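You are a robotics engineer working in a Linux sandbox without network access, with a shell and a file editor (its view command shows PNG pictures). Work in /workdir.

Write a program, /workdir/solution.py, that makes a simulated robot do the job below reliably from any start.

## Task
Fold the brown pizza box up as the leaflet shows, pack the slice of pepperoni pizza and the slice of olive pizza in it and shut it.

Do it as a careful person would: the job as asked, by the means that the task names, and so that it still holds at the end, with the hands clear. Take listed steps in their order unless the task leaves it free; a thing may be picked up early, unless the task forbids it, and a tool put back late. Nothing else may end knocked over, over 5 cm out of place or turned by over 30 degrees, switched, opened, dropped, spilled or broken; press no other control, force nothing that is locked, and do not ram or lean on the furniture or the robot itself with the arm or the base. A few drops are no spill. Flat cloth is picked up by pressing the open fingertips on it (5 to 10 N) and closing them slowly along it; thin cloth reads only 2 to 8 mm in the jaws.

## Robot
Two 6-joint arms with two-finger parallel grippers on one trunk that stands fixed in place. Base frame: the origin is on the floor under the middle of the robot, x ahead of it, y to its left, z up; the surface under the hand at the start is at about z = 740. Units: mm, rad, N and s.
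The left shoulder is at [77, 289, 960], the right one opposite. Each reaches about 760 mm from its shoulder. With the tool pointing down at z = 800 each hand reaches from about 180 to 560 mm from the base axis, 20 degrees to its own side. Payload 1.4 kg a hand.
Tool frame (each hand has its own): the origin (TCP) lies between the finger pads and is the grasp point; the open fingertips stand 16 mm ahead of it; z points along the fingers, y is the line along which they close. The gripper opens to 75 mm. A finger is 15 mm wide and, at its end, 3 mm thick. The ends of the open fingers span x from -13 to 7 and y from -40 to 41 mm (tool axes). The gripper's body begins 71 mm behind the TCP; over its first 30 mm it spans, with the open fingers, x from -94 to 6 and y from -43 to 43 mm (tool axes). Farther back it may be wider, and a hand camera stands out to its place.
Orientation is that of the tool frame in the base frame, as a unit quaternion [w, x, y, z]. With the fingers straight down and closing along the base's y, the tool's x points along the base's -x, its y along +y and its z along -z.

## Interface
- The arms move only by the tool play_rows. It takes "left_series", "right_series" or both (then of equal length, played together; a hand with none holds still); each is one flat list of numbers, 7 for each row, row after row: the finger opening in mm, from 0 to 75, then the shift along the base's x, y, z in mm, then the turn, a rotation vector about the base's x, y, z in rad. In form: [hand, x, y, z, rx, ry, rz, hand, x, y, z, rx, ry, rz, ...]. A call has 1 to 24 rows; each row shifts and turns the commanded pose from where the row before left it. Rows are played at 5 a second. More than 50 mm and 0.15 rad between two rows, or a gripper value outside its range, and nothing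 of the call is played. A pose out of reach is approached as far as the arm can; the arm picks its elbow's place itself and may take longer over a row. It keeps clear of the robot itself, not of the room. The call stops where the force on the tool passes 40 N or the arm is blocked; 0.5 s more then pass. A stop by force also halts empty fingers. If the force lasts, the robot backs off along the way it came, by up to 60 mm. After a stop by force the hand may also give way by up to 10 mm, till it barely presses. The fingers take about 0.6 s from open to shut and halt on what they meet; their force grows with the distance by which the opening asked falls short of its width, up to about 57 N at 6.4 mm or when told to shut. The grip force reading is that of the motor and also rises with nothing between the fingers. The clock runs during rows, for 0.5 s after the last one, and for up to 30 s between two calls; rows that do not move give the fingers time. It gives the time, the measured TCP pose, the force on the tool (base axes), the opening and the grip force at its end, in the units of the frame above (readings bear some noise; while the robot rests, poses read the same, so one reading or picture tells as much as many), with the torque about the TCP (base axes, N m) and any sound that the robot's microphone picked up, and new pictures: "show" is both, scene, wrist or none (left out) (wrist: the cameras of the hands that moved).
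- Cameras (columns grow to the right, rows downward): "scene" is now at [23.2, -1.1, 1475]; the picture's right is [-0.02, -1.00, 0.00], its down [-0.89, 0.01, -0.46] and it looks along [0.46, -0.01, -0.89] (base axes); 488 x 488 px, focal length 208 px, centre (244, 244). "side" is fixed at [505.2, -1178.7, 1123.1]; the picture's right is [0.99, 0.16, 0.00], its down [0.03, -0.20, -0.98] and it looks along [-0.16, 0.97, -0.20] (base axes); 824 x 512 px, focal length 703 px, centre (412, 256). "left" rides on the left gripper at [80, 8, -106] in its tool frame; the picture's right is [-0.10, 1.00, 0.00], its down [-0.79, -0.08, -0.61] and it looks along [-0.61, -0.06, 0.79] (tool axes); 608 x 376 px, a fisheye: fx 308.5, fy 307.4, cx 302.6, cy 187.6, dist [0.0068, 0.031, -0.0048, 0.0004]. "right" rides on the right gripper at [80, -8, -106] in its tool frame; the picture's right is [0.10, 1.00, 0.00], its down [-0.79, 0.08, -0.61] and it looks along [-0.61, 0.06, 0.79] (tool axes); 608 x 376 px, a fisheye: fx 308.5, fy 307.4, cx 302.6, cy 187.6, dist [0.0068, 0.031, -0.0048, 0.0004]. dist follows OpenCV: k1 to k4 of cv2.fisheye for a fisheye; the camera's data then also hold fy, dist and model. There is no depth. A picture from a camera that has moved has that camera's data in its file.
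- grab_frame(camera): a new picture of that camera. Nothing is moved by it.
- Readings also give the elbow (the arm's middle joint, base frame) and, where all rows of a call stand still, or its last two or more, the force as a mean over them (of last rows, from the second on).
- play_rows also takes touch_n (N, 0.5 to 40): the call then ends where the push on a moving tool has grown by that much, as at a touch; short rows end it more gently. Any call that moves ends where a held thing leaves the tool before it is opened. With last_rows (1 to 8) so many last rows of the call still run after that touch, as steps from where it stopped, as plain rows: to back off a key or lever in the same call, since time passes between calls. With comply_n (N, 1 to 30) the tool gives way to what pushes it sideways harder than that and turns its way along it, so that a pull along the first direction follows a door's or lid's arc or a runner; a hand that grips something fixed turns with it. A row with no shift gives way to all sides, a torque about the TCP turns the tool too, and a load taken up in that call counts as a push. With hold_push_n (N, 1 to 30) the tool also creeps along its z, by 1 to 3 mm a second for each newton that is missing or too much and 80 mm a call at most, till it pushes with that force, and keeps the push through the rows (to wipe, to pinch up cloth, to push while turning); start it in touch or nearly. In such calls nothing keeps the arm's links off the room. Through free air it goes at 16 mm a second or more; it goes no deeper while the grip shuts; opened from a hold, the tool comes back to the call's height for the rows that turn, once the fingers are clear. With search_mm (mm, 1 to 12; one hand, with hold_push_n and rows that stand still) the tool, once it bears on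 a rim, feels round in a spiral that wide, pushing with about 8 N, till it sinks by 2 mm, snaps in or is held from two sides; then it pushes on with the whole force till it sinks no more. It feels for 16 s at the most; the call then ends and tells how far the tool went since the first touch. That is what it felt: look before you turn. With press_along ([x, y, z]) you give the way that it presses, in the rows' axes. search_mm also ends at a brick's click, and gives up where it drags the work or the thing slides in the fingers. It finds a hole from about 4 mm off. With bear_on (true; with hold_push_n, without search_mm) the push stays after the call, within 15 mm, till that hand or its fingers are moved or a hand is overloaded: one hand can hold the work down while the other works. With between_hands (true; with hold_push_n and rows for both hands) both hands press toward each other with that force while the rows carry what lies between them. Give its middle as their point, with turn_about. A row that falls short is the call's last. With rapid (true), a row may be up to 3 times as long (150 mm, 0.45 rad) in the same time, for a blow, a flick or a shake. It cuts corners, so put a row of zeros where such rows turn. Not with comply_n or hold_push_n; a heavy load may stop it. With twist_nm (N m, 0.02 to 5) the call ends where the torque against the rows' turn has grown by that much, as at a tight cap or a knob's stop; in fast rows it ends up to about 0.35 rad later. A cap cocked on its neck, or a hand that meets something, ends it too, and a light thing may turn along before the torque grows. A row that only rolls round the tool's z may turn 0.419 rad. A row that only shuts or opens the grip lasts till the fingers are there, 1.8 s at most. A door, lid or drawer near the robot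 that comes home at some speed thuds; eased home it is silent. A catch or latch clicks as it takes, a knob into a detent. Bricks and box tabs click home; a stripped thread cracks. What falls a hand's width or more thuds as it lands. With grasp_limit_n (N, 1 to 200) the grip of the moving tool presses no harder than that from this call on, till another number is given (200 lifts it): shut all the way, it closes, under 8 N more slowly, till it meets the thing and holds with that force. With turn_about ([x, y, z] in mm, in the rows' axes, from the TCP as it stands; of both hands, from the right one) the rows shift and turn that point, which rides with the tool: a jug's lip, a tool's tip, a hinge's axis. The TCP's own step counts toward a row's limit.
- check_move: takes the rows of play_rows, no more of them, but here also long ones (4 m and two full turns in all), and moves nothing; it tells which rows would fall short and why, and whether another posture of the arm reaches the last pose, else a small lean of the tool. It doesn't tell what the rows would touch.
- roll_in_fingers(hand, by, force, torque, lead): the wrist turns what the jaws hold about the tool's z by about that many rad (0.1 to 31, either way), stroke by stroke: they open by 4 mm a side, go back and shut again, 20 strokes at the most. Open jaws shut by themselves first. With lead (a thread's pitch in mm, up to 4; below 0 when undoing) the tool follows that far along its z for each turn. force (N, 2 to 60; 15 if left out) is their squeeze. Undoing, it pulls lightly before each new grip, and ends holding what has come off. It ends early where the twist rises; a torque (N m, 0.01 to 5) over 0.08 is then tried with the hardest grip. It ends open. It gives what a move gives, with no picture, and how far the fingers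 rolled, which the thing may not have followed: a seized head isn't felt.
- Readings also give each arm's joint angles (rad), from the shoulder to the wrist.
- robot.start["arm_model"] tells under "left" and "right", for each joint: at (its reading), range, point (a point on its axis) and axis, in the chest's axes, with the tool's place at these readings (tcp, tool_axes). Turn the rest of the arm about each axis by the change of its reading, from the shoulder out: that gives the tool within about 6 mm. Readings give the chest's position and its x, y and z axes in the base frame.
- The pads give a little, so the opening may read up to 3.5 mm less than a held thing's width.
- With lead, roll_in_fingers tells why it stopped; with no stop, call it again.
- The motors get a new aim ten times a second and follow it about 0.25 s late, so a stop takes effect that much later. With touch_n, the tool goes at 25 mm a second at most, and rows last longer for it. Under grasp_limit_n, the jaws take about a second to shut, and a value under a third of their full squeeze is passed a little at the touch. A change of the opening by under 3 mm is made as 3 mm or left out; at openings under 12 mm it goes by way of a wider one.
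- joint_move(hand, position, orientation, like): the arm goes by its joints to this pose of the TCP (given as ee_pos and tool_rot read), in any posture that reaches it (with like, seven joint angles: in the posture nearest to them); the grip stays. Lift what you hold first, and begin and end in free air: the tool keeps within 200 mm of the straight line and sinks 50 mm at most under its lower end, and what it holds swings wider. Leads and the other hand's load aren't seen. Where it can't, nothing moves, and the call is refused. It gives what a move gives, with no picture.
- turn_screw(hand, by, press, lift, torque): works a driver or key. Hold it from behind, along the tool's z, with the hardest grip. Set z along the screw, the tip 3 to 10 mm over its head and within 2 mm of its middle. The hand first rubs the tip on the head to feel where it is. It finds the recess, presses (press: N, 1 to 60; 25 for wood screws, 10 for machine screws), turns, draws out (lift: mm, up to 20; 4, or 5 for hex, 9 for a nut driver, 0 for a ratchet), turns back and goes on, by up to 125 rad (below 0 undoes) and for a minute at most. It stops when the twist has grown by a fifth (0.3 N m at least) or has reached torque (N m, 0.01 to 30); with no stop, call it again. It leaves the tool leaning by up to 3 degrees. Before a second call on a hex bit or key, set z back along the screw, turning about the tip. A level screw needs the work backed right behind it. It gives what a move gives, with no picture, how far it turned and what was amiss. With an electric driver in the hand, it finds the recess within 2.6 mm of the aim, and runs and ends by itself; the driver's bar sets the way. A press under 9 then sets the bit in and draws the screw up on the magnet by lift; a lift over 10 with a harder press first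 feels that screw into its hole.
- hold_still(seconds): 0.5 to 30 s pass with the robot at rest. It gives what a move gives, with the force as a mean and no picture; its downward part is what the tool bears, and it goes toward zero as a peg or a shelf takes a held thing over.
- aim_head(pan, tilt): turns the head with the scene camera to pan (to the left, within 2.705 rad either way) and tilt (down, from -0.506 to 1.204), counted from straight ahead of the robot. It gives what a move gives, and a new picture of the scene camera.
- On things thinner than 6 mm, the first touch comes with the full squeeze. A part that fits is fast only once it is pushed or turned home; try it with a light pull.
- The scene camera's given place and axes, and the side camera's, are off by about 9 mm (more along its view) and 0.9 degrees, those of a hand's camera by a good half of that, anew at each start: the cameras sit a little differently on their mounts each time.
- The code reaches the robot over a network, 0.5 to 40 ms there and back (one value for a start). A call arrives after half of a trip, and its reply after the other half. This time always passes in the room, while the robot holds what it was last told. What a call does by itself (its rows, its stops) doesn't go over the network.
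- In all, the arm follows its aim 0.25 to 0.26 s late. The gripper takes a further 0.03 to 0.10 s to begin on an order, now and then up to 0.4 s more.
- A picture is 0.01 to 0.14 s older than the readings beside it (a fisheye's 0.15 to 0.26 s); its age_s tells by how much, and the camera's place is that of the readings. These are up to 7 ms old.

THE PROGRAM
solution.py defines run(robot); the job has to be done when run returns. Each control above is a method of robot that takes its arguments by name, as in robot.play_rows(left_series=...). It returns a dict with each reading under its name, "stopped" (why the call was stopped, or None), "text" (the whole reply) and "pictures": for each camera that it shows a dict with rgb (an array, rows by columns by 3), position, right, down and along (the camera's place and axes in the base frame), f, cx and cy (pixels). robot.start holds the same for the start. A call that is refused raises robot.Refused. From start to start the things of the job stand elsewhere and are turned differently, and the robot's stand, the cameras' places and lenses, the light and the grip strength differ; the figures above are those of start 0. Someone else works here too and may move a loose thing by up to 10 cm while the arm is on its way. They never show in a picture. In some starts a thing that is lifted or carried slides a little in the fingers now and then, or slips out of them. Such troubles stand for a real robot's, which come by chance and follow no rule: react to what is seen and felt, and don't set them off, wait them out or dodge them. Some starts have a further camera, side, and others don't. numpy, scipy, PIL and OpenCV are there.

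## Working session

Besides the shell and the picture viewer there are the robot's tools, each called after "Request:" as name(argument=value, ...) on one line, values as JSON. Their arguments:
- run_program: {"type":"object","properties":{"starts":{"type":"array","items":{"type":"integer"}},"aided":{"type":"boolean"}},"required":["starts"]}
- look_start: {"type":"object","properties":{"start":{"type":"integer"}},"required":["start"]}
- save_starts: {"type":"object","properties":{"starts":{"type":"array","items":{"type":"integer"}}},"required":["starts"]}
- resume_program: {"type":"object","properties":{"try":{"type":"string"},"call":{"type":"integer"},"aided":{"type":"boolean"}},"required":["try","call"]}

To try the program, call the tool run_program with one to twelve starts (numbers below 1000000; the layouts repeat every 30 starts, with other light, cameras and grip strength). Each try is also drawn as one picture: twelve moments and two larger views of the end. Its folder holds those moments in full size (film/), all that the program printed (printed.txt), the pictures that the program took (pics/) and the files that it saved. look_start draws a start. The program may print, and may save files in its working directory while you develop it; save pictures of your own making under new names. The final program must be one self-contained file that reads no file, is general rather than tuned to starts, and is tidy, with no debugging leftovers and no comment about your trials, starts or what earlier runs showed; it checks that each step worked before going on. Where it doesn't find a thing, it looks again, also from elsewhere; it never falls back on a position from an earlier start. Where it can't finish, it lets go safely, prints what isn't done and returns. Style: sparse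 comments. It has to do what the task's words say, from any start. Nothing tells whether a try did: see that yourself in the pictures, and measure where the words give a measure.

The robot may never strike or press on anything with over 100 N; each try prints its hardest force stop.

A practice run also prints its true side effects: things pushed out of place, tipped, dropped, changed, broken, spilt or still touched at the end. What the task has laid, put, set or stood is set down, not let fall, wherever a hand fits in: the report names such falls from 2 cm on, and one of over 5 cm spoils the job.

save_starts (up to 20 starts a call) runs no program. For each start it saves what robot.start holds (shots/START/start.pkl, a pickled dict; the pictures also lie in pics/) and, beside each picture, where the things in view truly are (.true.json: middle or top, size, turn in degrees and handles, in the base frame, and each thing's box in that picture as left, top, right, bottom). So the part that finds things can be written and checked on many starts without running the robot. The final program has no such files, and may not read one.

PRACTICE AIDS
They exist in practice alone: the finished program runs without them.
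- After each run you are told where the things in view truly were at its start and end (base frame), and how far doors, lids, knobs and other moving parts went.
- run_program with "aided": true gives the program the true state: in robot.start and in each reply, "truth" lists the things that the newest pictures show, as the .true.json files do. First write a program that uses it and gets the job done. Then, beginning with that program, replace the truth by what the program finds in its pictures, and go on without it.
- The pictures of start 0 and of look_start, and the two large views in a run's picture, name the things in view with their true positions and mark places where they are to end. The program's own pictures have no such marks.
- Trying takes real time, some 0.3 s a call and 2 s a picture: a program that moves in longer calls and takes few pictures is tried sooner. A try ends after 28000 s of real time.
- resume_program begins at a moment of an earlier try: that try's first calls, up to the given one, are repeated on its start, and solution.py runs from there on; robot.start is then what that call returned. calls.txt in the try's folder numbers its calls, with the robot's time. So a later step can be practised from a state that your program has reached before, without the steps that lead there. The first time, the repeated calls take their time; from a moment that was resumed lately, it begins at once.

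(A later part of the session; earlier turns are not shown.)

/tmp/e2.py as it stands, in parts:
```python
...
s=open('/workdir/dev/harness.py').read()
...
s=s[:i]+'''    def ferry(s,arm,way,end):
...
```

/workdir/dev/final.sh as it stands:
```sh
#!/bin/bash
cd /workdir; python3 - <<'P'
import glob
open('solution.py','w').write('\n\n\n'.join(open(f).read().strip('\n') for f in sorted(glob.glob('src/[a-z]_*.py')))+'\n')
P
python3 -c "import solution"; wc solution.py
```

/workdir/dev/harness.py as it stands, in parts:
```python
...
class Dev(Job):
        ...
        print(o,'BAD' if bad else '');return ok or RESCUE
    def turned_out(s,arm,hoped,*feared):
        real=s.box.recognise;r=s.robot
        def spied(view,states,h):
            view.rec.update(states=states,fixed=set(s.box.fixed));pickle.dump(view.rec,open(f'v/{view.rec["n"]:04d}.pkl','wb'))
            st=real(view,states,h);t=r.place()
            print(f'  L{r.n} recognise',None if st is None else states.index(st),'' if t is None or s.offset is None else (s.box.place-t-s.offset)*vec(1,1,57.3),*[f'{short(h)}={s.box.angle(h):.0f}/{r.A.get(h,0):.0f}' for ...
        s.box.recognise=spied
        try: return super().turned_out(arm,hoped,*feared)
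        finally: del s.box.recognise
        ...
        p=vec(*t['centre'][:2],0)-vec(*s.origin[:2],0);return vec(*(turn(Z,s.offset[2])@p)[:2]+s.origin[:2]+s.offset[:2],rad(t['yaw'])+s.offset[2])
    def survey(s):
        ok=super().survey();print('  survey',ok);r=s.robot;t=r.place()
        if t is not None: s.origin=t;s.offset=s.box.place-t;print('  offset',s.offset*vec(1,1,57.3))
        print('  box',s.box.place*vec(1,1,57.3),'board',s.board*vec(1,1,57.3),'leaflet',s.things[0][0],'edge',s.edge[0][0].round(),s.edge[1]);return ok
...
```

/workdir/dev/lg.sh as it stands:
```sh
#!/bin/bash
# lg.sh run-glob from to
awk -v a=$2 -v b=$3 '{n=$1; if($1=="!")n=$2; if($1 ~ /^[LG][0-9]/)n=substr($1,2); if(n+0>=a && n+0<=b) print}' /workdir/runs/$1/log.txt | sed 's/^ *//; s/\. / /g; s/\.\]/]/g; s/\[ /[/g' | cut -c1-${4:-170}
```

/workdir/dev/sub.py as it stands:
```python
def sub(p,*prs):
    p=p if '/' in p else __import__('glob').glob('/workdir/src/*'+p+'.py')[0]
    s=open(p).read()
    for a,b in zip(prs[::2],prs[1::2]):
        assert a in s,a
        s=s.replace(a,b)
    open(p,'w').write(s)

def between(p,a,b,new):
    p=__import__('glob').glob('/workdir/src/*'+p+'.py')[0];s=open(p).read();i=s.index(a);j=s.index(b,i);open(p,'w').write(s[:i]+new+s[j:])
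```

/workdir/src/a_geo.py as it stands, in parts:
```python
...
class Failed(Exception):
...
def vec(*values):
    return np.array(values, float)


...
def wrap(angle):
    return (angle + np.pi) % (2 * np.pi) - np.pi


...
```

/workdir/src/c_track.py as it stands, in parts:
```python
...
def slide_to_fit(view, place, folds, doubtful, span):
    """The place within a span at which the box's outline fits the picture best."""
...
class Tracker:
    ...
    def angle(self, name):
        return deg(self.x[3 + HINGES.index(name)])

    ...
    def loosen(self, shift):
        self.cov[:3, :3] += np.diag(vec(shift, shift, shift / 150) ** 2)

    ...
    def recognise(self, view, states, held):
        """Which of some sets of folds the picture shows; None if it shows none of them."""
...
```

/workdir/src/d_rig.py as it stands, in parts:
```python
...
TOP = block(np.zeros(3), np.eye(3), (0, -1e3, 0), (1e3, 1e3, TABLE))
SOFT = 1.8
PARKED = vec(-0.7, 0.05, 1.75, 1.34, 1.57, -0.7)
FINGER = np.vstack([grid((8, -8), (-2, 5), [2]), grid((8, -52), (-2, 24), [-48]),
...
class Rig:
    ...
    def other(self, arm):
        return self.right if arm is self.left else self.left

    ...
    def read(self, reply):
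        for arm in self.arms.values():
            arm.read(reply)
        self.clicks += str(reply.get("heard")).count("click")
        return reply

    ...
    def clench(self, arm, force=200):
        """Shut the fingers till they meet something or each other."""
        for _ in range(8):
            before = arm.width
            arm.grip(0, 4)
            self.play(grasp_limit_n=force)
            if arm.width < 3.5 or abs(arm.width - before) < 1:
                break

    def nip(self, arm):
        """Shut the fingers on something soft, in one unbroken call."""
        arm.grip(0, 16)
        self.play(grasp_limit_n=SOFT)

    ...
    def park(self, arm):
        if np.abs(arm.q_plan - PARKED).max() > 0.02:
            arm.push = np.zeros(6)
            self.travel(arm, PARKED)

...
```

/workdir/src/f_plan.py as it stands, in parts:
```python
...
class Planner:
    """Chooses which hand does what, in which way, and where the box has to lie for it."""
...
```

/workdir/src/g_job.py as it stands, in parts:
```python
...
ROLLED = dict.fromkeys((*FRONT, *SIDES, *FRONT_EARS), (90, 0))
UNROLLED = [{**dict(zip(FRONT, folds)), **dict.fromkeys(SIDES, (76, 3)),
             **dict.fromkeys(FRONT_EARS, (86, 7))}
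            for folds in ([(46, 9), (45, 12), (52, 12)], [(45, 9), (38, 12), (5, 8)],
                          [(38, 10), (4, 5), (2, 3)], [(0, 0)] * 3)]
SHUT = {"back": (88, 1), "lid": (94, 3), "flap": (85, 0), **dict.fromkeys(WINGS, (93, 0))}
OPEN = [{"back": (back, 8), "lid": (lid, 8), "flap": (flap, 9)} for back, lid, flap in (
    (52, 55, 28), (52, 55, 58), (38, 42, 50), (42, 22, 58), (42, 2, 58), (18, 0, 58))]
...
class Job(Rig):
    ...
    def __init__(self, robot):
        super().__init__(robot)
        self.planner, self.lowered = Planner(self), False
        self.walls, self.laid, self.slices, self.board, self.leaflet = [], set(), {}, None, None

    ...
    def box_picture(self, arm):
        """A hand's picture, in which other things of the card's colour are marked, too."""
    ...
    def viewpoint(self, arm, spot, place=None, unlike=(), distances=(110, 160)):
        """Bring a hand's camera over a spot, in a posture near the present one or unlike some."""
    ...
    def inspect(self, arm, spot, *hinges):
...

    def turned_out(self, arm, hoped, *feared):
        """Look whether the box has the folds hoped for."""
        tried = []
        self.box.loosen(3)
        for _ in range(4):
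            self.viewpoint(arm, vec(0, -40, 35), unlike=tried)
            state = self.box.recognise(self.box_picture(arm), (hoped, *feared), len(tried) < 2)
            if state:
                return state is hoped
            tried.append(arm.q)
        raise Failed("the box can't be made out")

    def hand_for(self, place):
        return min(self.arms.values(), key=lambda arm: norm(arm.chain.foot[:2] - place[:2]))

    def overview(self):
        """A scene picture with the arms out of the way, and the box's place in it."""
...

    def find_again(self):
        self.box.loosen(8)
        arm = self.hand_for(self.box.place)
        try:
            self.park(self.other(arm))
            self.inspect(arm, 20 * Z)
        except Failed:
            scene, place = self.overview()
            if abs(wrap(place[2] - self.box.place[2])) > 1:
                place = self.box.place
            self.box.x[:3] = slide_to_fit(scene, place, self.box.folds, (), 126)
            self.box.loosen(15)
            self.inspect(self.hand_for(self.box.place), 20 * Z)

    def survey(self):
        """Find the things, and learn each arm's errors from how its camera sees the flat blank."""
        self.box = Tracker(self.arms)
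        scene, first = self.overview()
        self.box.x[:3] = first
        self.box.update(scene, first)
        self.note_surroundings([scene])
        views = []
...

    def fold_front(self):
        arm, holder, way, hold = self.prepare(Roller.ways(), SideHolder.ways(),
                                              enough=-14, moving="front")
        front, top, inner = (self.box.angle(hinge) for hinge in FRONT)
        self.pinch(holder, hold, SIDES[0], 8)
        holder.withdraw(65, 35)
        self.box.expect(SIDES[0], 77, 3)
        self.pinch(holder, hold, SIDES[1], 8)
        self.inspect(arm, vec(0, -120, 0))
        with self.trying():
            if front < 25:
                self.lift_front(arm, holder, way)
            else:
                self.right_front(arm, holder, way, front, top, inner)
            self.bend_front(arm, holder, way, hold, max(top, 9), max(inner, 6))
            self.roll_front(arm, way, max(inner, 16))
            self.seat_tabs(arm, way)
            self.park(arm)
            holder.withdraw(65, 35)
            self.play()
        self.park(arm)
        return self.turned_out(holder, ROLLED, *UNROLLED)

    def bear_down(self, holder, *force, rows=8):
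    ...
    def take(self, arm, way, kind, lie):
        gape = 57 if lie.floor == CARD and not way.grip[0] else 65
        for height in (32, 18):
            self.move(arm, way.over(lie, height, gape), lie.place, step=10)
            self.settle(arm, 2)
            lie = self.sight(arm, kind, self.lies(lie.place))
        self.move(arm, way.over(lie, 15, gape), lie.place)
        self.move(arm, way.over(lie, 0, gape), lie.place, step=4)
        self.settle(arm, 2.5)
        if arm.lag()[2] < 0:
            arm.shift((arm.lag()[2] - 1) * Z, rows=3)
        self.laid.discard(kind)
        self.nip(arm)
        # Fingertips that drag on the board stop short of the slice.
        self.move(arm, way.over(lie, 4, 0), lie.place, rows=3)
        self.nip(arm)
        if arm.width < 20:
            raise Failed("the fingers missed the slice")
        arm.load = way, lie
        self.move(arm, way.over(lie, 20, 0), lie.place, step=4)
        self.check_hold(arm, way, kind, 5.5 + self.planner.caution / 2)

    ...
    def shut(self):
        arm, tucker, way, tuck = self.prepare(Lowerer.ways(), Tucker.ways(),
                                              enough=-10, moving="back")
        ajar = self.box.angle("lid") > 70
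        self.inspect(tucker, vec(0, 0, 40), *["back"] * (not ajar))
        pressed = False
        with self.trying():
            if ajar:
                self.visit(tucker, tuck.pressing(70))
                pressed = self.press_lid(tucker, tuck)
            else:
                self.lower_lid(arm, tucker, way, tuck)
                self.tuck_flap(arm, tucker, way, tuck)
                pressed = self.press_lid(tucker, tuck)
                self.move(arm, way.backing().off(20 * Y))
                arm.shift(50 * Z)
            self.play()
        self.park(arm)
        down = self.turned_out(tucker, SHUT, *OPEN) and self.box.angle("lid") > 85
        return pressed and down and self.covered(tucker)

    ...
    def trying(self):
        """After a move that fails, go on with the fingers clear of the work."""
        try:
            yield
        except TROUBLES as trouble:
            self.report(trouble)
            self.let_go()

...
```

```bash
cd /workdir && sed -n 1,152p src/a_geo.py; grep -n "class Viewer" -A 22 src/e_moves.py
```

```text
"""Fold the pizza box as its leaflet shows, pack both slices in it and shut it.

A place is (x, y, turn) on the table. The box's own frame lies in the middle of its base,
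with y toward the lid. Its place and folds are tracked by its edges in the hands' pictures.
"""

import re
from collections import namedtuple
from contextlib import contextmanager, suppress
from functools import cached_property
from itertools import product

import cv2
import numpy as np
from scipy.ndimage import gaussian_filter
from scipy.spatial.transform import Rotation

TABLE = 740.0
CARD = 2.8
TIP = 16.0
EAR_FOLD = 168
JOINTS = [0, 1, 3, 4, 5, 6]
X, Y, Z = np.eye(3)
DOWN = np.diag([-1.0, 1.0, -1.0])
rad, deg, norm = np.radians, np.degrees, np.linalg.norm


class Failed(Exception):
    pass


class OutOfReach(Failed):
    pass


TROUBLES = Failed, ValueError, LookupError, ArithmeticError, cv2.error


def vec(*values):
    return np.array(values, float)


def unit(v):
    return v / (norm(v, axis=-1, keepdims=True) + 1e-12)


def cross(a, b):
    a, b = np.asarray(a), np.asarray(b)
    return a[..., [1, 2, 0]] * b[..., [2, 0, 1]] - a[..., [2, 0, 1]] * b[..., [1, 2, 0]]


def dot(a, b):
    return (a * b).sum(-1)


def turn(axis, angle):
    x, y, z = axis
    k = np.array([[0, -z, y], [z, 0, -x], [-y, x, 0.0]])
    return np.eye(3) + np.sin(angle) * k + (1 - np.cos(angle)) * k @ k


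def rot_exp(v):
    angle = norm(v)
    return turn(v / angle, angle) if angle > 1e-12 else np.eye(3)


def rot_log(r):
    v = vec(r[2, 1] - r[1, 2], r[0, 2] - r[2, 0], r[1, 0] - r[0, 1]) / 2
    s, c = norm(v), (np.trace(r) - 1) / 2
    if c < -0.99:
        return Rotation.from_matrix(r).as_rotvec()
    return v if s < 1e-9 else v * np.arctan2(s, c) / s


def wrap(angle):
    return (angle + np.pi) % (2 * np.pi) - np.pi


def slope(radial, angle):
    return radial * np.sin(angle)[..., None] + Z * np.cos(angle)[..., None]


class Chain:
    """Nominal kinematics of one arm for stacks of poses; the end frame is at the fingertips."""

    UPPER, FORE, CRANK, WRIST = 264.0, 252.2, 0.2402, vec(-44.1, 0, -182.3)
    # Balls that cover the hand: place in the tool frame, radius, and the finger they ride on.
    HAND = np.array([[x, side * y, z, radius, side * rides] for x, y, z, radius, rides in [
        (0, 1, -6, 7, 1), (-14, 6, -45, 20, 1), (1, 53, -76, 12, 0), (-89, 53, -76, 12, 0),
        (-44, 38, -85, 26, 0), (-70, 0, -85, 26, 0), (-18, 0, -85, 26, 0), (-44, 0, -130, 30, 0),
        (45, 0, -135, 10, 0), (87, 0, -139, 20, 0), (-44, 0, -182, 36, 0)]
        for side in ((1, -1) if y else (1,))], float)
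    RADII = np.r_[HAND[:, 3], 37, 52, 43, 43, 43, 45, 45, 43, 43]

    def __init__(self, start, side):
        model = start["arm_model"][side]
        points = np.array(model["point"]) + start["chest position"]
        self.low, self.high = np.array(model["range"])[JOINTS].T
        self.sign, self.foot = 1 if side == "left" else -1, vec(*points[0, :2], points[1, 2])

    def frames(self, q):
        swing, lift, bend, nod, tilt, roll = np.moveaxis(q, -1, 0)
        radial = np.stack([np.cos(swing), -self.sign * np.sin(swing), 0 * swing], -1)
        across, pitch = cross(Z, radial), lift + bend + nod
        shoulder = self.foot + 20 * radial
        elbow = shoulder + self.UPPER * slope(radial, lift)
        knuckle = elbow + self.FORE * slope(radial, lift + bend - self.CRANK)
        way, out = slope(radial, pitch), slope(radial, pitch - np.pi / 2)
        z = way * np.sin(tilt)[..., None] - self.sign * across * np.cos(tilt)[..., None]
        x = self.sign * cross(z, out) * np.sin(roll)[..., None] - out * np.cos(roll)[..., None]
        r, wrist, zero = np.stack([x, cross(z, x), z], -1), knuckle + 74 * way, 0 * z
        points = np.stack([self.foot + zero, shoulder, elbow, knuckle, wrist, wrist], -2)
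        axes = np.stack([zero - self.sign * Z, across, across, across,
                         self.sign * out, -self.sign * z], -2)
        return wrist - r @ self.WRIST, r, points, axes

    def pose(self, q):
        return self.frames(q)[:2]

    def torques(self, q, push):
        p, _, points, axes = self.frames(q)
        return dot(axes, cross(p[..., None, :] - points, push[..., None, :3]) + push[..., None, 3:])

    def balls(self, q, opening):
        p, r, points, axes = self.frames(q)
        hand = self.HAND[:, :3] + np.multiply.outer(opening, self.HAND[:, 4:] * Y / 2)
        shoulder, elbow, knuckle, wrist = (points[..., i, :] for i in (1, 2, 3, 4))
        fore = 0.944 * (elbow - knuckle) + 0.231 * cross(axes[..., 2, :], elbow - knuckle)
        arm = [wrist + 64 * self.sign * axes[..., 4, :]]
        arm += [knuckle + fore * t for t in np.linspace(0, 1, 5)]
        arm += [elbow + (shoulder - elbow) * t for t in (0, 0.25, 0.5)]
        return np.concatenate([p[..., None, :] + hand @ r.swapaxes(-1, -2), np.stack(arm, -2)], -2)

    def solve(self, p, r):
        """Joint angles, and the reach (mm) that is left."""
        wrist = p + r @ self.WRIST
        radial, z = unit((wrist - self.foot) * vec(1, 1, 0)), r[..., 2]
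        pitch = np.arctan2(dot(z, radial), z[..., 2]) % (2 * np.pi)
        out = slope(radial, pitch - np.pi / 2)
        span = wrist - 74 * slope(radial, pitch) - self.foot - 20 * radial
        length, upper, fore = norm(span, axis=-1), self.UPPER, self.FORE
        cosine = (length ** 2 - upper ** 2 - fore ** 2) / (2 * upper * fore)
        bend = np.arccos(np.clip(cosine, -1, 0.97))
        lift = (np.arctan2(dot(span, radial), span[..., 2])
                - np.arctan2(fore * np.sin(bend), upper + fore * np.cos(bend)))
        bend = bend + self.CRANK
        q = [-self.sign * np.arctan2(radial[..., 1], radial[..., 0]), lift, bend,
             pitch - lift - bend, np.arccos(np.clip(self.sign * dot(z, cross(radial, Z)), -1, 1)),
             self.sign * np.arctan2(dot(r[..., 0], cross(z, out)), -dot(r[..., 0], out))]
        return np.stack(q, -1), upper + fore - length


430:class Viewer:
431-    """The hand's camera looks down at a spot."""
432-
433-    def __init__(self, pose, cost):
434-        self.pose, self.cost = pose, cost
435-
436-    @classmethod
437-    def ways(cls, spot, distances):
438-        tools = [(attitude(heading, lean), norm(lean) / 8)
439-                 for heading in range(0, 360, 30) for lean in Presser.LEANS]
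440-        return [cls(Pose(spot + r @ vec(0.42 * far - 28, 0, -far), r, 75), cost + far / 40)
441-                for r, cost in tools for far in distances if r[2] @ vec(0.4, 0, -0.92) > 0.7]
442-
443-    def keys(self):
444-        return [self.pose]
```

```bash
cd /workdir && sed -n 2225p runs/121_start259/solution.py; dev/lg.sh 121_start259 80 86 170; dev/lg.sh 121_start259 192 197 170; dev/lg.sh 121_start263 54 59 170; grep -h -A1 "passed its limit" runs/119*/log.txt | grep "^    " | cut -c1-150
```

```text
            self.play(grasp_limit_n=float(16 + harder / 3) if angle < 20 else 11)
80 crease:2173 l[-144 -32 77] lag[-1.4 1.7 -3.4] w74.8 g0.1 F[1 -0 -0] | s-=30 472 311 742 -16.0 0
L81 l ok0.75 e[-3  -2.8 -0.3] s-=30+1 
82 stroke:2199 l[-98 -32 14] lag[1.9 1.9 -0.1] w74.8 g0.0 F[0 0 1] |  472 311 742 -16.0 0
83 stroke:2199 l[-95 -32 14] lag[-1.1 -0 -0.1] w74.8 g0.2 F[-0 0 1] |  472 311 742 -16.0 0
84 stroke:2211 l[-103 -34 -1] lag[8.8 3.7 2 ] w71.3 g0.0 F[-2 -1 24] |  472 311 741 -16.0 0
! 85 stopped in row 10 (left hand): the force on the tool passed its limit at 40 N (the readings are from after the
85 stroke:2225 l[-94 -31 8] lag[13.5 0.9 7.6] w61.2 g1.8 F[1 -2 4] | s-=42 472 311 741 -16.0 0
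192 stroke:2199 l[96 0 13] lag[1.9 -0.2 0.7] w75.1 g0.2 F[1 -0 1] |  422 295 741 -23.0 0
193 stroke:2199 l[97 1 12] lag[0.7 -0.9 1.6] w75.1 g0.1 F[1 -0 0] |  422 295 741 -23.0 0
194 stroke:2199 l[97 0 12] lag[0.2 -0.5 0.8] w75.1 g0.1 F[-1 0 -0] |  422 295 741 -23.0 0
195 stroke:2207 l[91 -2 0] lag[4.8 2.1 1 ] w63.2 g5.7 F[3 1 16] | s+=32 421 295 741 -24.0 0
! 196 stopped in row 15 (left hand): the force on the tool passed its limit at 40 N (the readings are from after the
196 stroke:2225 l[91 -3 10] lag[-3.3 2.8 5.6] w50.5 g1.0 F[1 -0 2] | s+=45 414 298 741 -24.0 0
54 stroke:2199 l[102 -30 8] lag[0.5 0.4 1.7] w74.9 g0.1 F[1 -1 -2] |  307 163 741 -5.0 0
55 stroke:2199 l[103 -31 8] lag[-0.5 1 1.8] w74.9 g0.0 F[3 -1 -2] |  307 163 741 -5.0 0
56 stroke:2199 l[101 -29 10] lag[2.8 -1.4 0.2] w74.9 g0.0 F[1 -1 -0] |  307 163 741 -5.0 0
57 stroke:2207 l[104 -33 -1] lag[-1.9 2.7 0.4] w58.0 g13.0 F[3 -2 14] |  308 163 741 -5.0 0
! 58 stopped in row 18 (left hand): the force on the tool passed its limit at 40 N (the readings are from after the
58 stroke:2225 l[100 -31 14] lag[0.2 1.1 3 ] w51.1 g0.1 F[-1 -0 4] | s+=11 306 163 741 -5.0 0
    89 stroke:2189 l[-99. 31. 3.] lag[ 0.7 -1. -1.2] w65.2 g3.3 F[-1. 0. 4.] |  447 121 741 2.0 0
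    156 stroke:2189 l[107. 32. 1.] lag[-5.2 -1.9 -1.6] w52.9 g0.3 F[-2. 1. 0.] |  398 152 741 -4.0 0
    74 stroke:2193 l[-96. 0. 3.] lag[ 4.4 -0.1 -1.9] w74.8 g0.2 F[-1. 0. 3.] |  377 92 741 -26.0 0
    487 stroke:2207 l[ 77. 203. 15.] lag[-6.7 4.7 0.9] w47.2 g0.1 F[-1. -0. 0.] | w+=30 404 239 742 4.0 0
```

```bash
cd /workdir && dev/lg.sh 121_start261 44 125 150 | grep -v "travel" | cut -c1-140 | head -70
```

```text
47 carry:2129 l[-35 -33 71] lag[-0.9 -0.2 1.2] w75.0 g0.0 F[-2 -0 0] |  496 246 741 -15.0 0
L48 l ok0.90 e[0.8 -0.5 -0 ] 
49 carry:2136 l[-97 -37 4] lag[-8.6 -1.1 -1.7] w75.0 g0.1 F[5 0 8] |  461 250 741 -18.0 0
50 carry:2136 l[-96 -37 3] lag[-8 0.5 -1.2] w75.0 g0.1 F[4 2 10] |  461 250 741 -18.0 0
51 carry:2136 l[-98 -37 2] lag[-6.8 0.7 -0.2] w75.0 g0.0 F[3 1 12] |  461 250 741 -18.0 0
52 carry:2136 l[-97 -37 3] lag[-7.2 0.7 -0.9] w75.0 g0.0 F[4 1 11] |  461 250 741 -18.0 0
53 carry:2142 l[-37 -32 64] lag[2.7 -1.1 0.3] w75.0 g0.1 F[0 0 -1] |  459 250 742 -19.0 0
L54 l ok0.92 e[-0.1 -0   0.2] 
56 carry:2129 l[-39 -32 70] lag[4.3 -2.9 2.5] w75.0 g0.0 F[-2 -0 -0] |  459 250 742 -19.0 0
L57 l ok0.87 e[0.3 -0.5  0.1] 
58 carry:2136 l[-60 -31 3] lag[-9.2 1.8 -1.3] w75.0 g0.0 F[6 -1 10] |  448 254 741 -20.0 0
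59 carry:2136 l[-61 -30 2] lag[-7.1 1.7 -0.1] w75.0 g0.0 F[4 -2 12] |  447 254 741 -20.0 0
60 carry:2136 l[-61 -30 2] lag[-6.9 1.4 -0.4] w74.8 g0.0 F[3 -3 11] |  447 255 741 -20.0 0
61 carry:2136 l[-64 -28 3] lag[-3.7 -0.3 -1.2] w75.0 g0.1 F[4 0 8] |  444 256 741 -20.0 0
62 carry:2142 l[-40 -33 62] lag[5.5 -2.2 1.7] w75.0 g0.1 F[0 -0 -1] |  441 257 742 -20.0 0
L63 l ok0.86 e[0.9 -0.4  0.1] 
65 crease:2173 l[117 3 68] lag[7.8 -3 5.3] w75.0 g0.0 F[-3 0 -0] |  441 257 742 -20.0 0
L66 l ok0.83 e[1  -0.8 -0.1] 
67 stroke:2199 l[96 2 8] lag[7.1 -2.4 2.7] w75.0 g0.0 F[-0 0 2] |  441 257 742 -20.0 0
68 stroke:2199 l[110 2 14] lag[-6.9 -2 -3.6] w75.0 g0.0 F[0 1 0] |  441 257 742 -20.0 0
69 stroke:2199 l[107 2 11] lag[-4.1 -1.7 -0.8] w75.0 g0.0 F[2 1 -1] |  441 257 742 -20.0 0
70 stroke:2199 l[99 -1 10] lag[4.8 1.1 0.2] w75.0 g0.1 F[4 1 0] |  441 257 742 -20.0 0
71 stroke:2207 l[105 -1 0] lag[-2.8 1.4 -0.4] w55.6 g10.3 F[4 -0 16] |  441 257 741 -20.0 0
72 stroke:2225 l[91 -3 10] lag[9.4 3 6.6] w49.8 g0.1 F[5 -0 19] |  440 257 741 -20.0 0
73 crease:2173 l[121 -0 71] lag[4.4 0.1 3 ] w75.0 g0.1 F[-3 -0 0] |  439 258 742 -21.0 0
L74 l ok0.87 e[2.1 -1.2 -0.2] s+=0+0 
75 stroke:2199 l[99 -1 7] lag[3.8 1.4 4.3] w75.0 g0.0 F[-0 0 1] |  439 258 742 -21.0 0
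76 stroke:2199 l[101 -0 6] lag[1.8 0.2 4.2] w75.0 g0.1 F[4 -0 -0] |  439 258 742 -21.0 0
77 stroke:2199 l[102 -1 11] lag[2.3 0.6 -1.5] w75.0 g0.1 F[1 1 -1] |  439 258 742 -21.0 0
78 stroke:2199 l[104 -0 14] lag[0.7 0.4 -3.4] w75.0 g0.1 F[-2 -0 0] |  439 258 742 -21.0 0
79 stroke:2207 l[105 -2 0] lag[-3 2 -0.3] w55.0 g0.0 F[3 0 16] |  439 258 741 -20.0 0
80 stroke:2225 l[92 -3 7] lag[7.5 3.2 10.3] w47.0 g0.1 F[4 -1 22] |  439 258 741 -20.0 0
81 stroke:2225 l[91 -3 9] lag[9.3 2.7 7.5] w47.0 g0.1 F[4 -1 19] |  439 258 741 -20.0 0
82 crease:2173 l[125 2 81] lag[0.4 -1.9 -6.9] w74.5 g0.0 F[-3 -0 -0] |  438 258 742 -20.0 0
L83 l ok0.89 e[2.6 -1  -0.4] s+=0-0 
84 stroke:2199 l[104 1 15] lag[-1 -1.4 -4.2] w74.5 g0.0 F[-1 -0 0] |  438 258 742 -20.0 0
85 stroke:2199 l[104 2 12] lag[-1.5 0.2 -1.4] w74.5 g0.0 F[-0 0 -0] |  438 258 742 -20.0 0
86 stroke:2199 l[99 1 11] lag[5 0.9 -0.5] w74.5 g0.1 F[-0 -0 1] |  438 258 742 -20.0 0
87 stroke:2199 l[101 1 7] lag[2.3 0.6 3.4] w74.5 g0.1 F[1 1 0] |  438 258 742 -20.0 0
88 stroke:2207 l[105 0 1] lag[-2.6 -0.2 -0.8] w56.1 g8.6 F[3 -0 18] |  439 257 741 -20.0 0
89 stroke:2225 l[90 -1 10] lag[10.3 0.5 7.1] w50.4 g0.0 F[4 1 20] |  438 258 741 -21.0 0
90 crease:2173 l[130 3 78] lag[-5.2 -2.8 -4.6] w74.8 g0.1 F[-3 0 -0] |  438 258 742 -21.0 0
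L91 l ok0.87 e[0.8 -0.9 -0.2] s+=0-1 
! 91 FAILED the crease doesn't take raise_side:2828 crease:2179
93 inspect:2024 l[-3 16 127] lag[2.4 0.7 2.6] w74.8 g0.2 F[2 -0 0] |  438 258 742 -21.0 0
L94 l ok0.88 e[1.2 -0.6 -0.1] 
97 crease:2173 l[127 3 77] lag[-2 -2.9 -3.6] w74.8 g0.0 F[-3 0 -0] |  438 258 742 -21.0 0
L98 l ok0.87 e[2.2 -0.7 -0.2] s+=0+0 
99 stroke:2199 l[102 1 11] lag[1.7 -1.3 -0.2] w74.8 g0.1 F[-1 -1 0] |  438 258 742 -21.0 0
100 stroke:2199 l[101 2 9] lag[1.4 0.1 1.6] w74.8 g0.0 F[1 -0 -0] |  438 258 742 -21.0 0
101 stroke:2199 l[108 3 12] lag[-5.6 -1.1 -2 ] w74.8 g0.0 F[0 1 -1] |  438 258 742 -21.0 0
102 stroke:2199 l[99 2 7] lag[4.9 0.1 3.7] w74.8 g0.1 F[2 1 -1] |  438 258 742 -21.0 0
103 stroke:2207 l[104 -1 1] lag[-2.6 0.8 -0.8] w57.3 g10.4 F[4 1 17] |  438 258 741 -21.0 0
104 stroke:2225 l[91 -1 11] lag[8.5 0.5 6 ] w51.0 g4.4 F[5 1 20] | s+=39 438 258 741 -21.0 0
105 crease:2173 l[127 1 76] lag[-1.3 -0.9 -2.4] w75.0 g0.0 F[-3 0 -0] | s+=14 437 258 742 -21.0 0
L106 l ok0.81 e[1.8 -0.9 -0.1] s+=14+1 
107 stroke:2199 l[98 -2 15] lag[3.7 1.6 -0.9] w75.0 g0.0 F[-0 0 1] |  437 258 742 -21.0 0
108 stroke:2199 l[101 -1 12] lag[0.3 1.3 1.6] w75.0 g0.0 F[-3 -1 1] |  437 258 742 -21.0 0
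109 stroke:2199 l[102 -0 13] lag[0.5 0.3 0.4] w75.0 g0.0 F[-2 0 0] |  437 258 742 -21.0 0
110 stroke:2207 l[96 -2 0] lag[4.6 1.7 0.7] w70.1 g7.6 F[2 -1 18] |  436 258 741 -21.0 0
111 stroke:2225 l[83 -2 12] lag[6.6 1.9 6.1] w54.4 g2.4 F[5 -0 19] | s+=60 436 259 741 -21.0 0
112 crease:2173 l[126 2 73] lag[-0.5 -1.7 0.3] w74.8 g0.1 F[-3 -0 0] | s+=26 436 259 742 -21.0 0
L113 l ok0.85 e[2.3 -1.4 -0.3] s+=26+1 
114 stroke:2199 l[96 1 13] lag[2.2 -0.7 1.1] w74.8 g0.1 F[-0 0 2] |  436 259 742 -21.0 0
115 stroke:2199 l[97 1 12] lag[1.5 -0.8 2.3] w74.8 g0.0 F[-3 -1 0] |  436 259 742 -21.0 0
116 stroke:2199 l[97 1 12] lag[0.6 -1 1.3] w74.8 g0.1 F[2 1 -1] |  436 259 742 -21.0 0
117 stroke:2199 l[98 2 12] lag[0.2 -1.8 1.1] w74.8 g0.0 F[0 0 0] |  436 259 742 -21.0 0
118 stroke:2207 l[94 -1 1] lag[2.3 0.9 0.1] w63.4 g6.0 F[3 -0 17] | s+=28 435 259 741 -21.0 0
119 stroke:2225 l[82 -2 10] lag[6.9 2 5.9] w45.4 g1.7 F[5 -0 18] | s+=72 434 259 741 -21.0 0
120 crease:2173 l[126 4 76] lag[-0.6 -3.7 -2.1] w75.0 g0.1 F[-3 -0 -0] | s+=33 433 259 742 -21.0 0
```

```bash
cd /workdir && export OMP_NUM_THREADS=1 && cat > /tmp/p.py <<'EOF'
exec(open('/workdir/dev/sub.py').read())
sub('rig','SOFT = 1.8\n','')
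sub('rig','''    def nip(self, arm):''','''    def nip(self, arm, force=2.4):''','grasp_limit_n=SOFT','grasp_limit_n=force')
sub('job','''        self.laid.discard(kind)
        self.nip(arm)
''','''        self.laid.discard(kind)
        self.nip(arm, 1.7)
''')
between('job','    def turned_out(self','    def hand_for(','''    def outcome(self, arm):
        """Look which of its possible outcomes a move has had."""
        tried = []
        self.box.loosen(3)
        for _ in range(4):
            self.viewpoint(arm, vec(0, -40, 35), unlike=tried)
            state = self.box.recognise(self.box_picture(arm), self.outcomes, len(tried) < 2)
            if state:
                self.outcomes = ()
                return state
            tried.append(arm.q)
        raise Failed("the box can't be made out")

''')
between('job','    def find_again(self','    def survey(','''    def find_again(self):
        def examine():
            arm = self.hand_for(self.box.place)
            self.park(self.other(arm))
            if self.outcomes:
                self.outcome(arm)
            else:
                self.inspect(arm, 20 * Z)

        self.box.loosen(8)
        try:
            examine()
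        except Failed:
            scene, place = self.overview()
            if abs(wrap(place[2] - self.box.place[2])) > 1:
                place = self.box.place
            self.box.x[:3] = slide_to_fit(scene, place, self.box.folds, (), 126)
            self.box.loosen(15)
            examine()

''')
sub('job','''        self.planner, self.lowered = Planner(self), False
''','''        self.planner, self.lowered, self.outcomes = Planner(self), False, ()
''')
sub('job','''    def fold_front(self):
''','''    def fold_front(self):
        if "top" in self.box.fixed and self.box.angle("top") > 80:
            return True
''')
sub('job','''        self.inspect(arm, vec(0, -120, 0))
        with self.trying():
''','''        self.inspect(arm, vec(0, -120, 0))
        self.outcomes = ROLLED, *UNROLLED
        with self.trying():
''','''        return self.turned_out(holder, ROLLED, *UNROLLED)
''','''        return self.outcome(holder) is ROLLED
''','''        pressed = False
        with self.trying():
''','''        pressed, self.outcomes = False, (SHUT, *OPEN)
        with self.trying():
''','''self.turned_out(tucker, SHUT, *OPEN) and''','''self.outcome(tucker) is SHUT and''')
sub('/workdir/dev/harness.py','''    def turned_out(s,arm,hoped,*feared):
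        real=''','''    def outcome(s,arm):
        hoped=s.outcomes[0];real=''','super().turned_out(arm,hoped,*feared)','super().outcome(arm)')
EOF
python3 /tmp/p.py; grep -n "turned_out\|trying\|SOFT" src/*.py dev/dry.py dev/harness.py | cut -c1-160
```

```text
src/g_job.py:387:        with self.trying():
src/g_job.py:778:        with self.trying():
src/g_job.py:889:    def trying(self):
```

```bash
cd /workdir && dev/lg.sh 121_start259 436 444 110; dev/mk.sh 'STRICT=0;RESCUE=0;LAST=9
def hook():
    real=Job.outcome;n=[0]
    def once(s,arm):
        n[0]+=1
        if n[0]==1: raise Failed("injected")
        return real(s,arm)
    Job.outcome=once
hook()'; tail -12 solution.py | cut -c1-100; cat dev/mk.sh
```

```text
436 roll_front:2384 r[-30 -80 15] lag[7.8 -1.2 -1.2] w26.1 g21.2 F[-4 -10 6] | top=95 inner=62 fe+=90 s-=90 fe
437 seat_tabs:2393 r[-27 -89 13] lag[5.4 0.7 4.6] w9.6 g37.8 F[4 7 -0] | 89.6 76.4 103.9 89.3 88.6 89.6 89.6 t
! 438 heard click, click
438 rock_tabs:2405 r[-31 -91 10] lag[8.7 2.6 7.4] w9.6 g38.4 F[-5 -8 16] | top=80 inner=100 406 237 741 2.0 0
439 seat_tabs:2397 r[-60 -86 63] lag[1.3 2.7 4.1] w34.8 g0.1 F[2 2 -1] | 89.5 80.2 98.8 89.4 88.8 89.6 89.6 ta
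440 travel:1259 r[-154 -702 219] lag[-49.4 -16.2 7.4] w34.8 g0.1 F[1 -2 1] |  406 237 741 2.0 0
441 travel:1259 r[-210 -715 225] lag[7.2 -3.2 1.4] w34.8 g0.1 F[0 -1 1] |  406 237 741 2.0 0
442 fold_front:2308 l[88 73 65] lag[-2.9 -1.8 -1.4] w35.4 g0.1 F[-0 -0 -0] |  406 237 742 2.0 0
443 travel:1259 l[12 -30 148] lag[-2.3 7.5 -3.2] w75.1 g0.0 F[2 -0 -0] |  406 237 742 2.0 0
444 turned_out:2035 l[12 -27 148] lag[-2 4 -2.8] w75.1 g0.0 F[1 -1 0] |  406 237 742 2.0 0
    spy.grab_frame(camera='scene');print('FINAL',' '.join(f'{short(h)}={v:.0f}' for h,v in {**spy.A,


STRICT=1;RESCUE=1;LAST=99;FINE=0;FAILAT=[];DROP=[];STRICT=0;RESCUE=0;LAST=9
def hook():
    real=Job.outcome;n=[0]
    def once(s,arm):
        n[0]+=1
        if n[0]==1: raise Failed("injected")
        return real(s,arm)
    Job.outcome=once
hook()
#!/bin/bash
# usage: mk.sh 'STRICT=1;RESCUE=1;LAST=99'
cd /workdir; { echo "import os;os.environ['OPENBLAS_NUM_THREADS']='1'"; for f in src/[a-y]_*.py dev/harness.py; do cat $f; echo; echo; done; echo "STRICT=1;RESCUE=1;LAST=99;FINE=0;FAILAT=[];DROP=[];$1"; } > solution.py; python3 -c "import solution"
```

Request:
resume_program(try="121_start256", call=263, aided=true)

```text
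start 256: the program ran to its end; ended at 834 s after 86 calls; force stops 0; side effects: none; picture: runs/122_start256/film.png
truly, at the start (base frame, mm): brown pizza box middle [448.0, 253.0, 741.0], turned 43.0 degrees; slice of pepperoni pizza middle [639.0, -82.0, 761.0], turned 34.0 degrees; brown pizza box inside top [447.0, 254.0, 743.0], turned 43.0 degrees; slice of olive pizza middle [563.0, -157.0, 761.0], turned -144.0 degrees; brown pizza box left side middle [367.0, 178.0, 741.0], turned to 0.0 degrees (shut 90.0, open 0.0); brown pizza box left back ear middle [289.0, 262.0, 741.0], turned to 0.0 degrees (shut 90.0, open 0.0); brown pizza box left front ear middle [447.0, 92.0, 741.0], turned to -0.0 degrees (shut 90.0, open 0.0); brown pizza box back wall middle [369.0, 338.0, 741.0], turned to -0.0 degrees (shut 90.0, open 0.0); brown pizza box left lid wing middle [218.0, 353.0, 741.0], turned to 0.0 degrees (shut 90.0, open 0.0); brown pizza box front wall middle [527.0, 168.0, 741.0], turned to -0.0 degrees (shut 90.0, open 0.0); brown pizza box wall top middle [546.0, 148.0, 741.0], turned to -0.0 degrees (shut 90.0, open 0.0); brown pizza box inner wall middle [564.0, 128.0, 741.0], turned to 0.0 degrees (shut 90.0, open 0.0); brown pizza box lid middle [294.0, 419.0, 741.0], turned to -0.0 degrees (shut 90.0, open 0.0); brown pizza box right side middle [529.0, 328.0, 741.0], turned to -0.0 degrees (shut 90.0, open 0.0); brown pizza box right back ear middle [451.0, 413.0, 741.0], turned to 0.0 degrees (shut 90.0, open 0.0); brown pizza box right front ear middle [609.0, 242.0, 741.0], turned to -0.0 degrees (shut 90.0, open 0.0)
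truly, at the end (base frame, mm): brown pizza box middle [401.0, 215.0, 741.0], turned 3.0 degrees; slice of pepperoni pizza middle [639.0, -82.0, 761.0], turned 34.0 degrees; brown pizza box inside top [401.0, 217.0, 743.0], turned 3.0 degrees; slice of olive pizza middle [563.0, -157.0, 761.0], turned -144.0 degrees; brown pizza box left lid wing middle [288.0, 438.0, 742.0], turned to 0.0 degrees (shut 90.0, open 0.0); brown pizza box lid middle [388.0, 441.0, 741.0], turned to -0.0 degrees (shut 90.0, open 0.0); brown pizza box lid flap middle [382.0, 547.0, 742.0], turned to 0.0 degrees (shut 90.0, open 0.0); brown pizza box left back ear middle [337.0, 300.0, 766.0], turned to 90.1 degrees (shut 90.0, open 0.0); brown pizza box back wall middle [395.0, 331.0, 741.0], turned to -0.0 degrees (shut 90.0, open 0.0); brown pizza box right lid wing middle [489.0, 450.0, 742.0], turned to 0.1 degrees (shut 90.0, open 0.0); brown pizza box right back ear middle [456.0, 307.0, 765.0], turned to 88.5 degrees (shut 90.0, open 0.0); brown pizza box left side middle [315.0, 210.0, 766.0], turned to 89.2 degrees (shut 90.0, open 0.0); brown pizza box right side middle [488.0, 220.0, 766.0], turned to 90.2 degrees (shut 90.0, open 0.0); brown pizza box left front ear middle [349.0, 124.0, 766.0], turned to 89.6 degrees (shut 90.0, open 0.0); brown pizza box wall top middle [407.0, 127.0, 790.0], turned to 89.5 degrees (shut 90.0, open 0.0); brown pizza box inner wall middle [406.0, 131.0, 766.0], turned to 89.7 degrees (shut 90.0, open 0.0)
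truly, parts that move: brown pizza box left side turns from 90 (shut) to 0 (open) degrees: 0 at the start, 0 to 134.3 on the way, 89.2 at the end; brown pizza box left back ear turns from 90 (shut) to 0 (open) degrees: 0 at the start, -0.3 to 172 on the way, 90.1 at the end; brown pizza box left front ear turns from 90 (shut) to 0 (open) degrees: -0 at the start, -0.3 to 168 on the way, 89.6 at the end; brown pizza box back wall turns from 90 (shut) to 0 (open) degrees: -0 at the start, -1 to 0.3 on the way, -0 at the end; brown pizza box left lid wing turns from 90 (shut) to 0 (open) degrees: 0 at the start, 0 to 0 on the way, 0 at the end; brown pizza box front wall turns from 90 (shut) to 0 (open) degrees: -0 at the start, -0 to 90.7 on the way, 89.4 at the end; brown pizza box wall top turns from 90 (shut) to 0 (open) degrees: -0 at the start, -0.2 to 98 on the way, 89.5 at the end; brown pizza box inner wall turns from 90 (shut) to 0 (open) degrees: 0 at the start, 0 to 109 on the way, 89.7 at the end
```

```bash
cd /workdir && grep -v "^    " runs/122_start256/log.txt | cut -c1-150 | tail -9; sed -i 's/;LAST=9$/;LAST=99/' solution.py
```

```text
! 323 stopped in row 16 (right hand): the held thing left the tool; the commanded pose is now the measured one
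! 330 heard click, click
! 333 FAILED injected fold_front:2319 outcome:2946 once:3038
  L337 recognise 0 [1.7 0.9 0.6] front=90/91 top=90/80 inner=90/101 s+=90/90 s-=90/88 fe+=90/90 fe-=90/91
STEP 8 call 336 0s cpu5 press its tabs home
  plan [398.1 225.3   5.2] l:Latcheralo0.0,cos0.0 0s
  L341 l ok0.58 e[ 1.4 -0.1  0.5] top=80+10 inner=99-9 BAD
END done 348 834.2
FINAL s+=90 fe+=90 be+=88 s-=89 fe-=90 be-=90 front=91 top=90 inner=90 back=-0 lid=-0 flap=0 w+=0 w-=0
```

Request:
resume_program(try="121_start256", call=593, aided=true)

```text
start 256: the program ran to its end; ended at 1485 s after 62 calls; force stops 0; side effects: none; picture: runs/123_start256/film.png
truly, at the start (base frame, mm): brown pizza box middle [448.0, 253.0, 741.0], turned 43.0 degrees; slice of pepperoni pizza middle [639.0, -82.0, 761.0], turned 34.0 degrees; brown pizza box inside top [447.0, 254.0, 743.0], turned 43.0 degrees; slice of olive pizza middle [563.0, -157.0, 761.0], turned -144.0 degrees; brown pizza box left side middle [367.0, 178.0, 741.0], turned to 0.0 degrees (shut 90.0, open 0.0); brown pizza box left back ear middle [289.0, 262.0, 741.0], turned to 0.0 degrees (shut 90.0, open 0.0); brown pizza box left front ear middle [447.0, 92.0, 741.0], turned to -0.0 degrees (shut 90.0, open 0.0); brown pizza box back wall middle [369.0, 338.0, 741.0], turned to -0.0 degrees (shut 90.0, open 0.0); brown pizza box left lid wing middle [218.0, 353.0, 741.0], turned to 0.0 degrees (shut 90.0, open 0.0); brown pizza box front wall middle [527.0, 168.0, 741.0], turned to -0.0 degrees (shut 90.0, open 0.0); brown pizza box wall top middle [546.0, 148.0, 741.0], turned to -0.0 degrees (shut 90.0, open 0.0); brown pizza box inner wall middle [564.0, 128.0, 741.0], turned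 to 0.0 degrees (shut 90.0, open 0.0); brown pizza box lid middle [294.0, 419.0, 741.0], turned to -0.0 degrees (shut 90.0, open 0.0); brown pizza box right side middle [529.0, 328.0, 741.0], turned to -0.0 degrees (shut 90.0, open 0.0); brown pizza box right back ear middle [451.0, 413.0, 741.0], turned to 0.0 degrees (shut 90.0, open 0.0); brown pizza box right front ear middle [609.0, 242.0, 741.0], turned to -0.0 degrees (shut 90.0, open 0.0)
truly, at the end (base frame, mm): brown pizza box middle [395.0, 171.0, 741.0], turned -6.0 degrees; slice of pepperoni pizza middle [389.0, 202.0, 752.0], turned 114.0 degrees; brown pizza box inside top [395.0, 172.0, 743.0], turned -6.0 degrees; slice of olive pizza middle [397.0, 132.0, 752.0], turned -65.0 degrees; brown pizza box back wall middle [404.0, 263.0, 766.0], turned to 87.5 degrees (shut 90.0, open 0.0); brown pizza box left lid wing middle [314.0, 183.0, 767.0], turned to 89.5 degrees (shut 90.0, open 0.0); brown pizza box left side middle [309.0, 179.0, 766.0], turned to 89.6 degrees (shut 90.0, open 0.0); brown pizza box right back ear middle [463.0, 253.0, 765.0], turned to 89.4 degrees (shut 90.0, open 0.0); brown pizza box lid middle [396.0, 178.0, 786.0], turned to 94.7 degrees (shut 90.0, open 0.0); brown pizza box right lid wing middle [476.0, 167.0, 767.0], turned to 94.7 degrees (shut 90.0, open 0.0)
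truly, parts that move: brown pizza box left side turns from 90 (shut) to 0 (open) degrees: 0 at the start, 0 to 91.7 on the way, 89.6 at the end; brown pizza box left back ear turns from 90 (shut) to 0 (open) degrees: 0 at the start, 0 to 90.3 on the way, 89.4 at the end; brown pizza box left front ear turns from 90 (shut) to 0 (open) degrees: -0 at the start, -0 to 101.1 on the way, 89.6 at the end; brown pizza box back wall turns from 90 (shut) to 0 (open) degrees: -0 at the start, -0.1 to 90.5 on the way, 87.5 at the end; brown pizza box left lid wing turns from 90 (shut) to 0 (open) degrees: 0 at the start, 0 to 172 on the way, 89.5 at the end; brown pizza box front wall turns from 90 (shut) to 0 (open) degrees: -0 at the start, -0 to 90.8 on the way, 89.4 at the end; brown pizza box wall top turns from 90 (shut) to 0 (open) degrees: -0 at the start, -0.2 to 98.1 on the way, 89.9 at the end; brown pizza box inner wall turns from 90 (shut) to 0 (open) degrees: 0 at the start, 0 to 109.4 on the way, 89.2 at the end
```

```bash
cd /workdir && grep -v "^    " runs/123_start256/log.txt | cut -c1-150 | tail -14
```

```text
RESUMED /workdir/runs/121_start256/ck15.key
STEP 15 call 0 1366s cpu1 shut the lid
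  plan [385.1 170.3  -4.9] l:Lowereroff0.0,fli0.0,pit20.0,cos4.0 r:Tuckeroff0.0,fli0.0,pit10.0,cos1.0 1s
  L599 r ok0.63 e[ 1.1 -1.   0.1] back=16-3 be-=90-5 
  L610 r ok0.78 e[ 2.2  0.1 -0.2] lid=61-0 flap=53-0 be-=90-5 
! 632 FAILED injected shut:2710 outcome:2946 once:3038
  L637 recognise 0 [ 1.6 -1.7  0.7] back=87/87 lid=85/95 flap=85/85 w+=93/95 w-=93/90
  plan [386.2 170.8  -4. ] l:Lowereroff0.0,fli0.0,pit20.0,cos4.0 r:Tuckeroff0.0,fli0.0,pit10.0,cos1.0 0s
  L643 r ok0.58 e[ 1.5 -1.3  0.5] lid=95-9 
  L651 recognise 0 [-3.3 -9.5  0.1] back=86/87 lid=94/95 flap=85/85 w+=93/95 w-=93/90
END done 654 1484.5
FINAL s+=90 fe+=90 be+=89 s-=90 fe-=90 be-=89 front=91 top=90 inner=89 w+=95 w-=90 flap=85 back=88 lid=95
```

```bash
cd /workdir && export OMP_NUM_THREADS=1; dev/final.sh && python3 dev/lint.py && python3 dev/dry.py 24 2>&1 | tail -1 | cut -c1-200; cp solution.py old/final2.py; cp -r src old/src_124
```

```text
  2872  15590 131442 solution.py
attrs never read []
{100: 0, 105: 0, 110: 0, 115: 0, 120: 0}
24 ok 533 4541 [1, 2, 3, 4, 6, 7, 14, 'r0/8/-4', 'via0,-40/216,0', 14, 'r180/16/-4', 'via0,106/322,0'] 28
```

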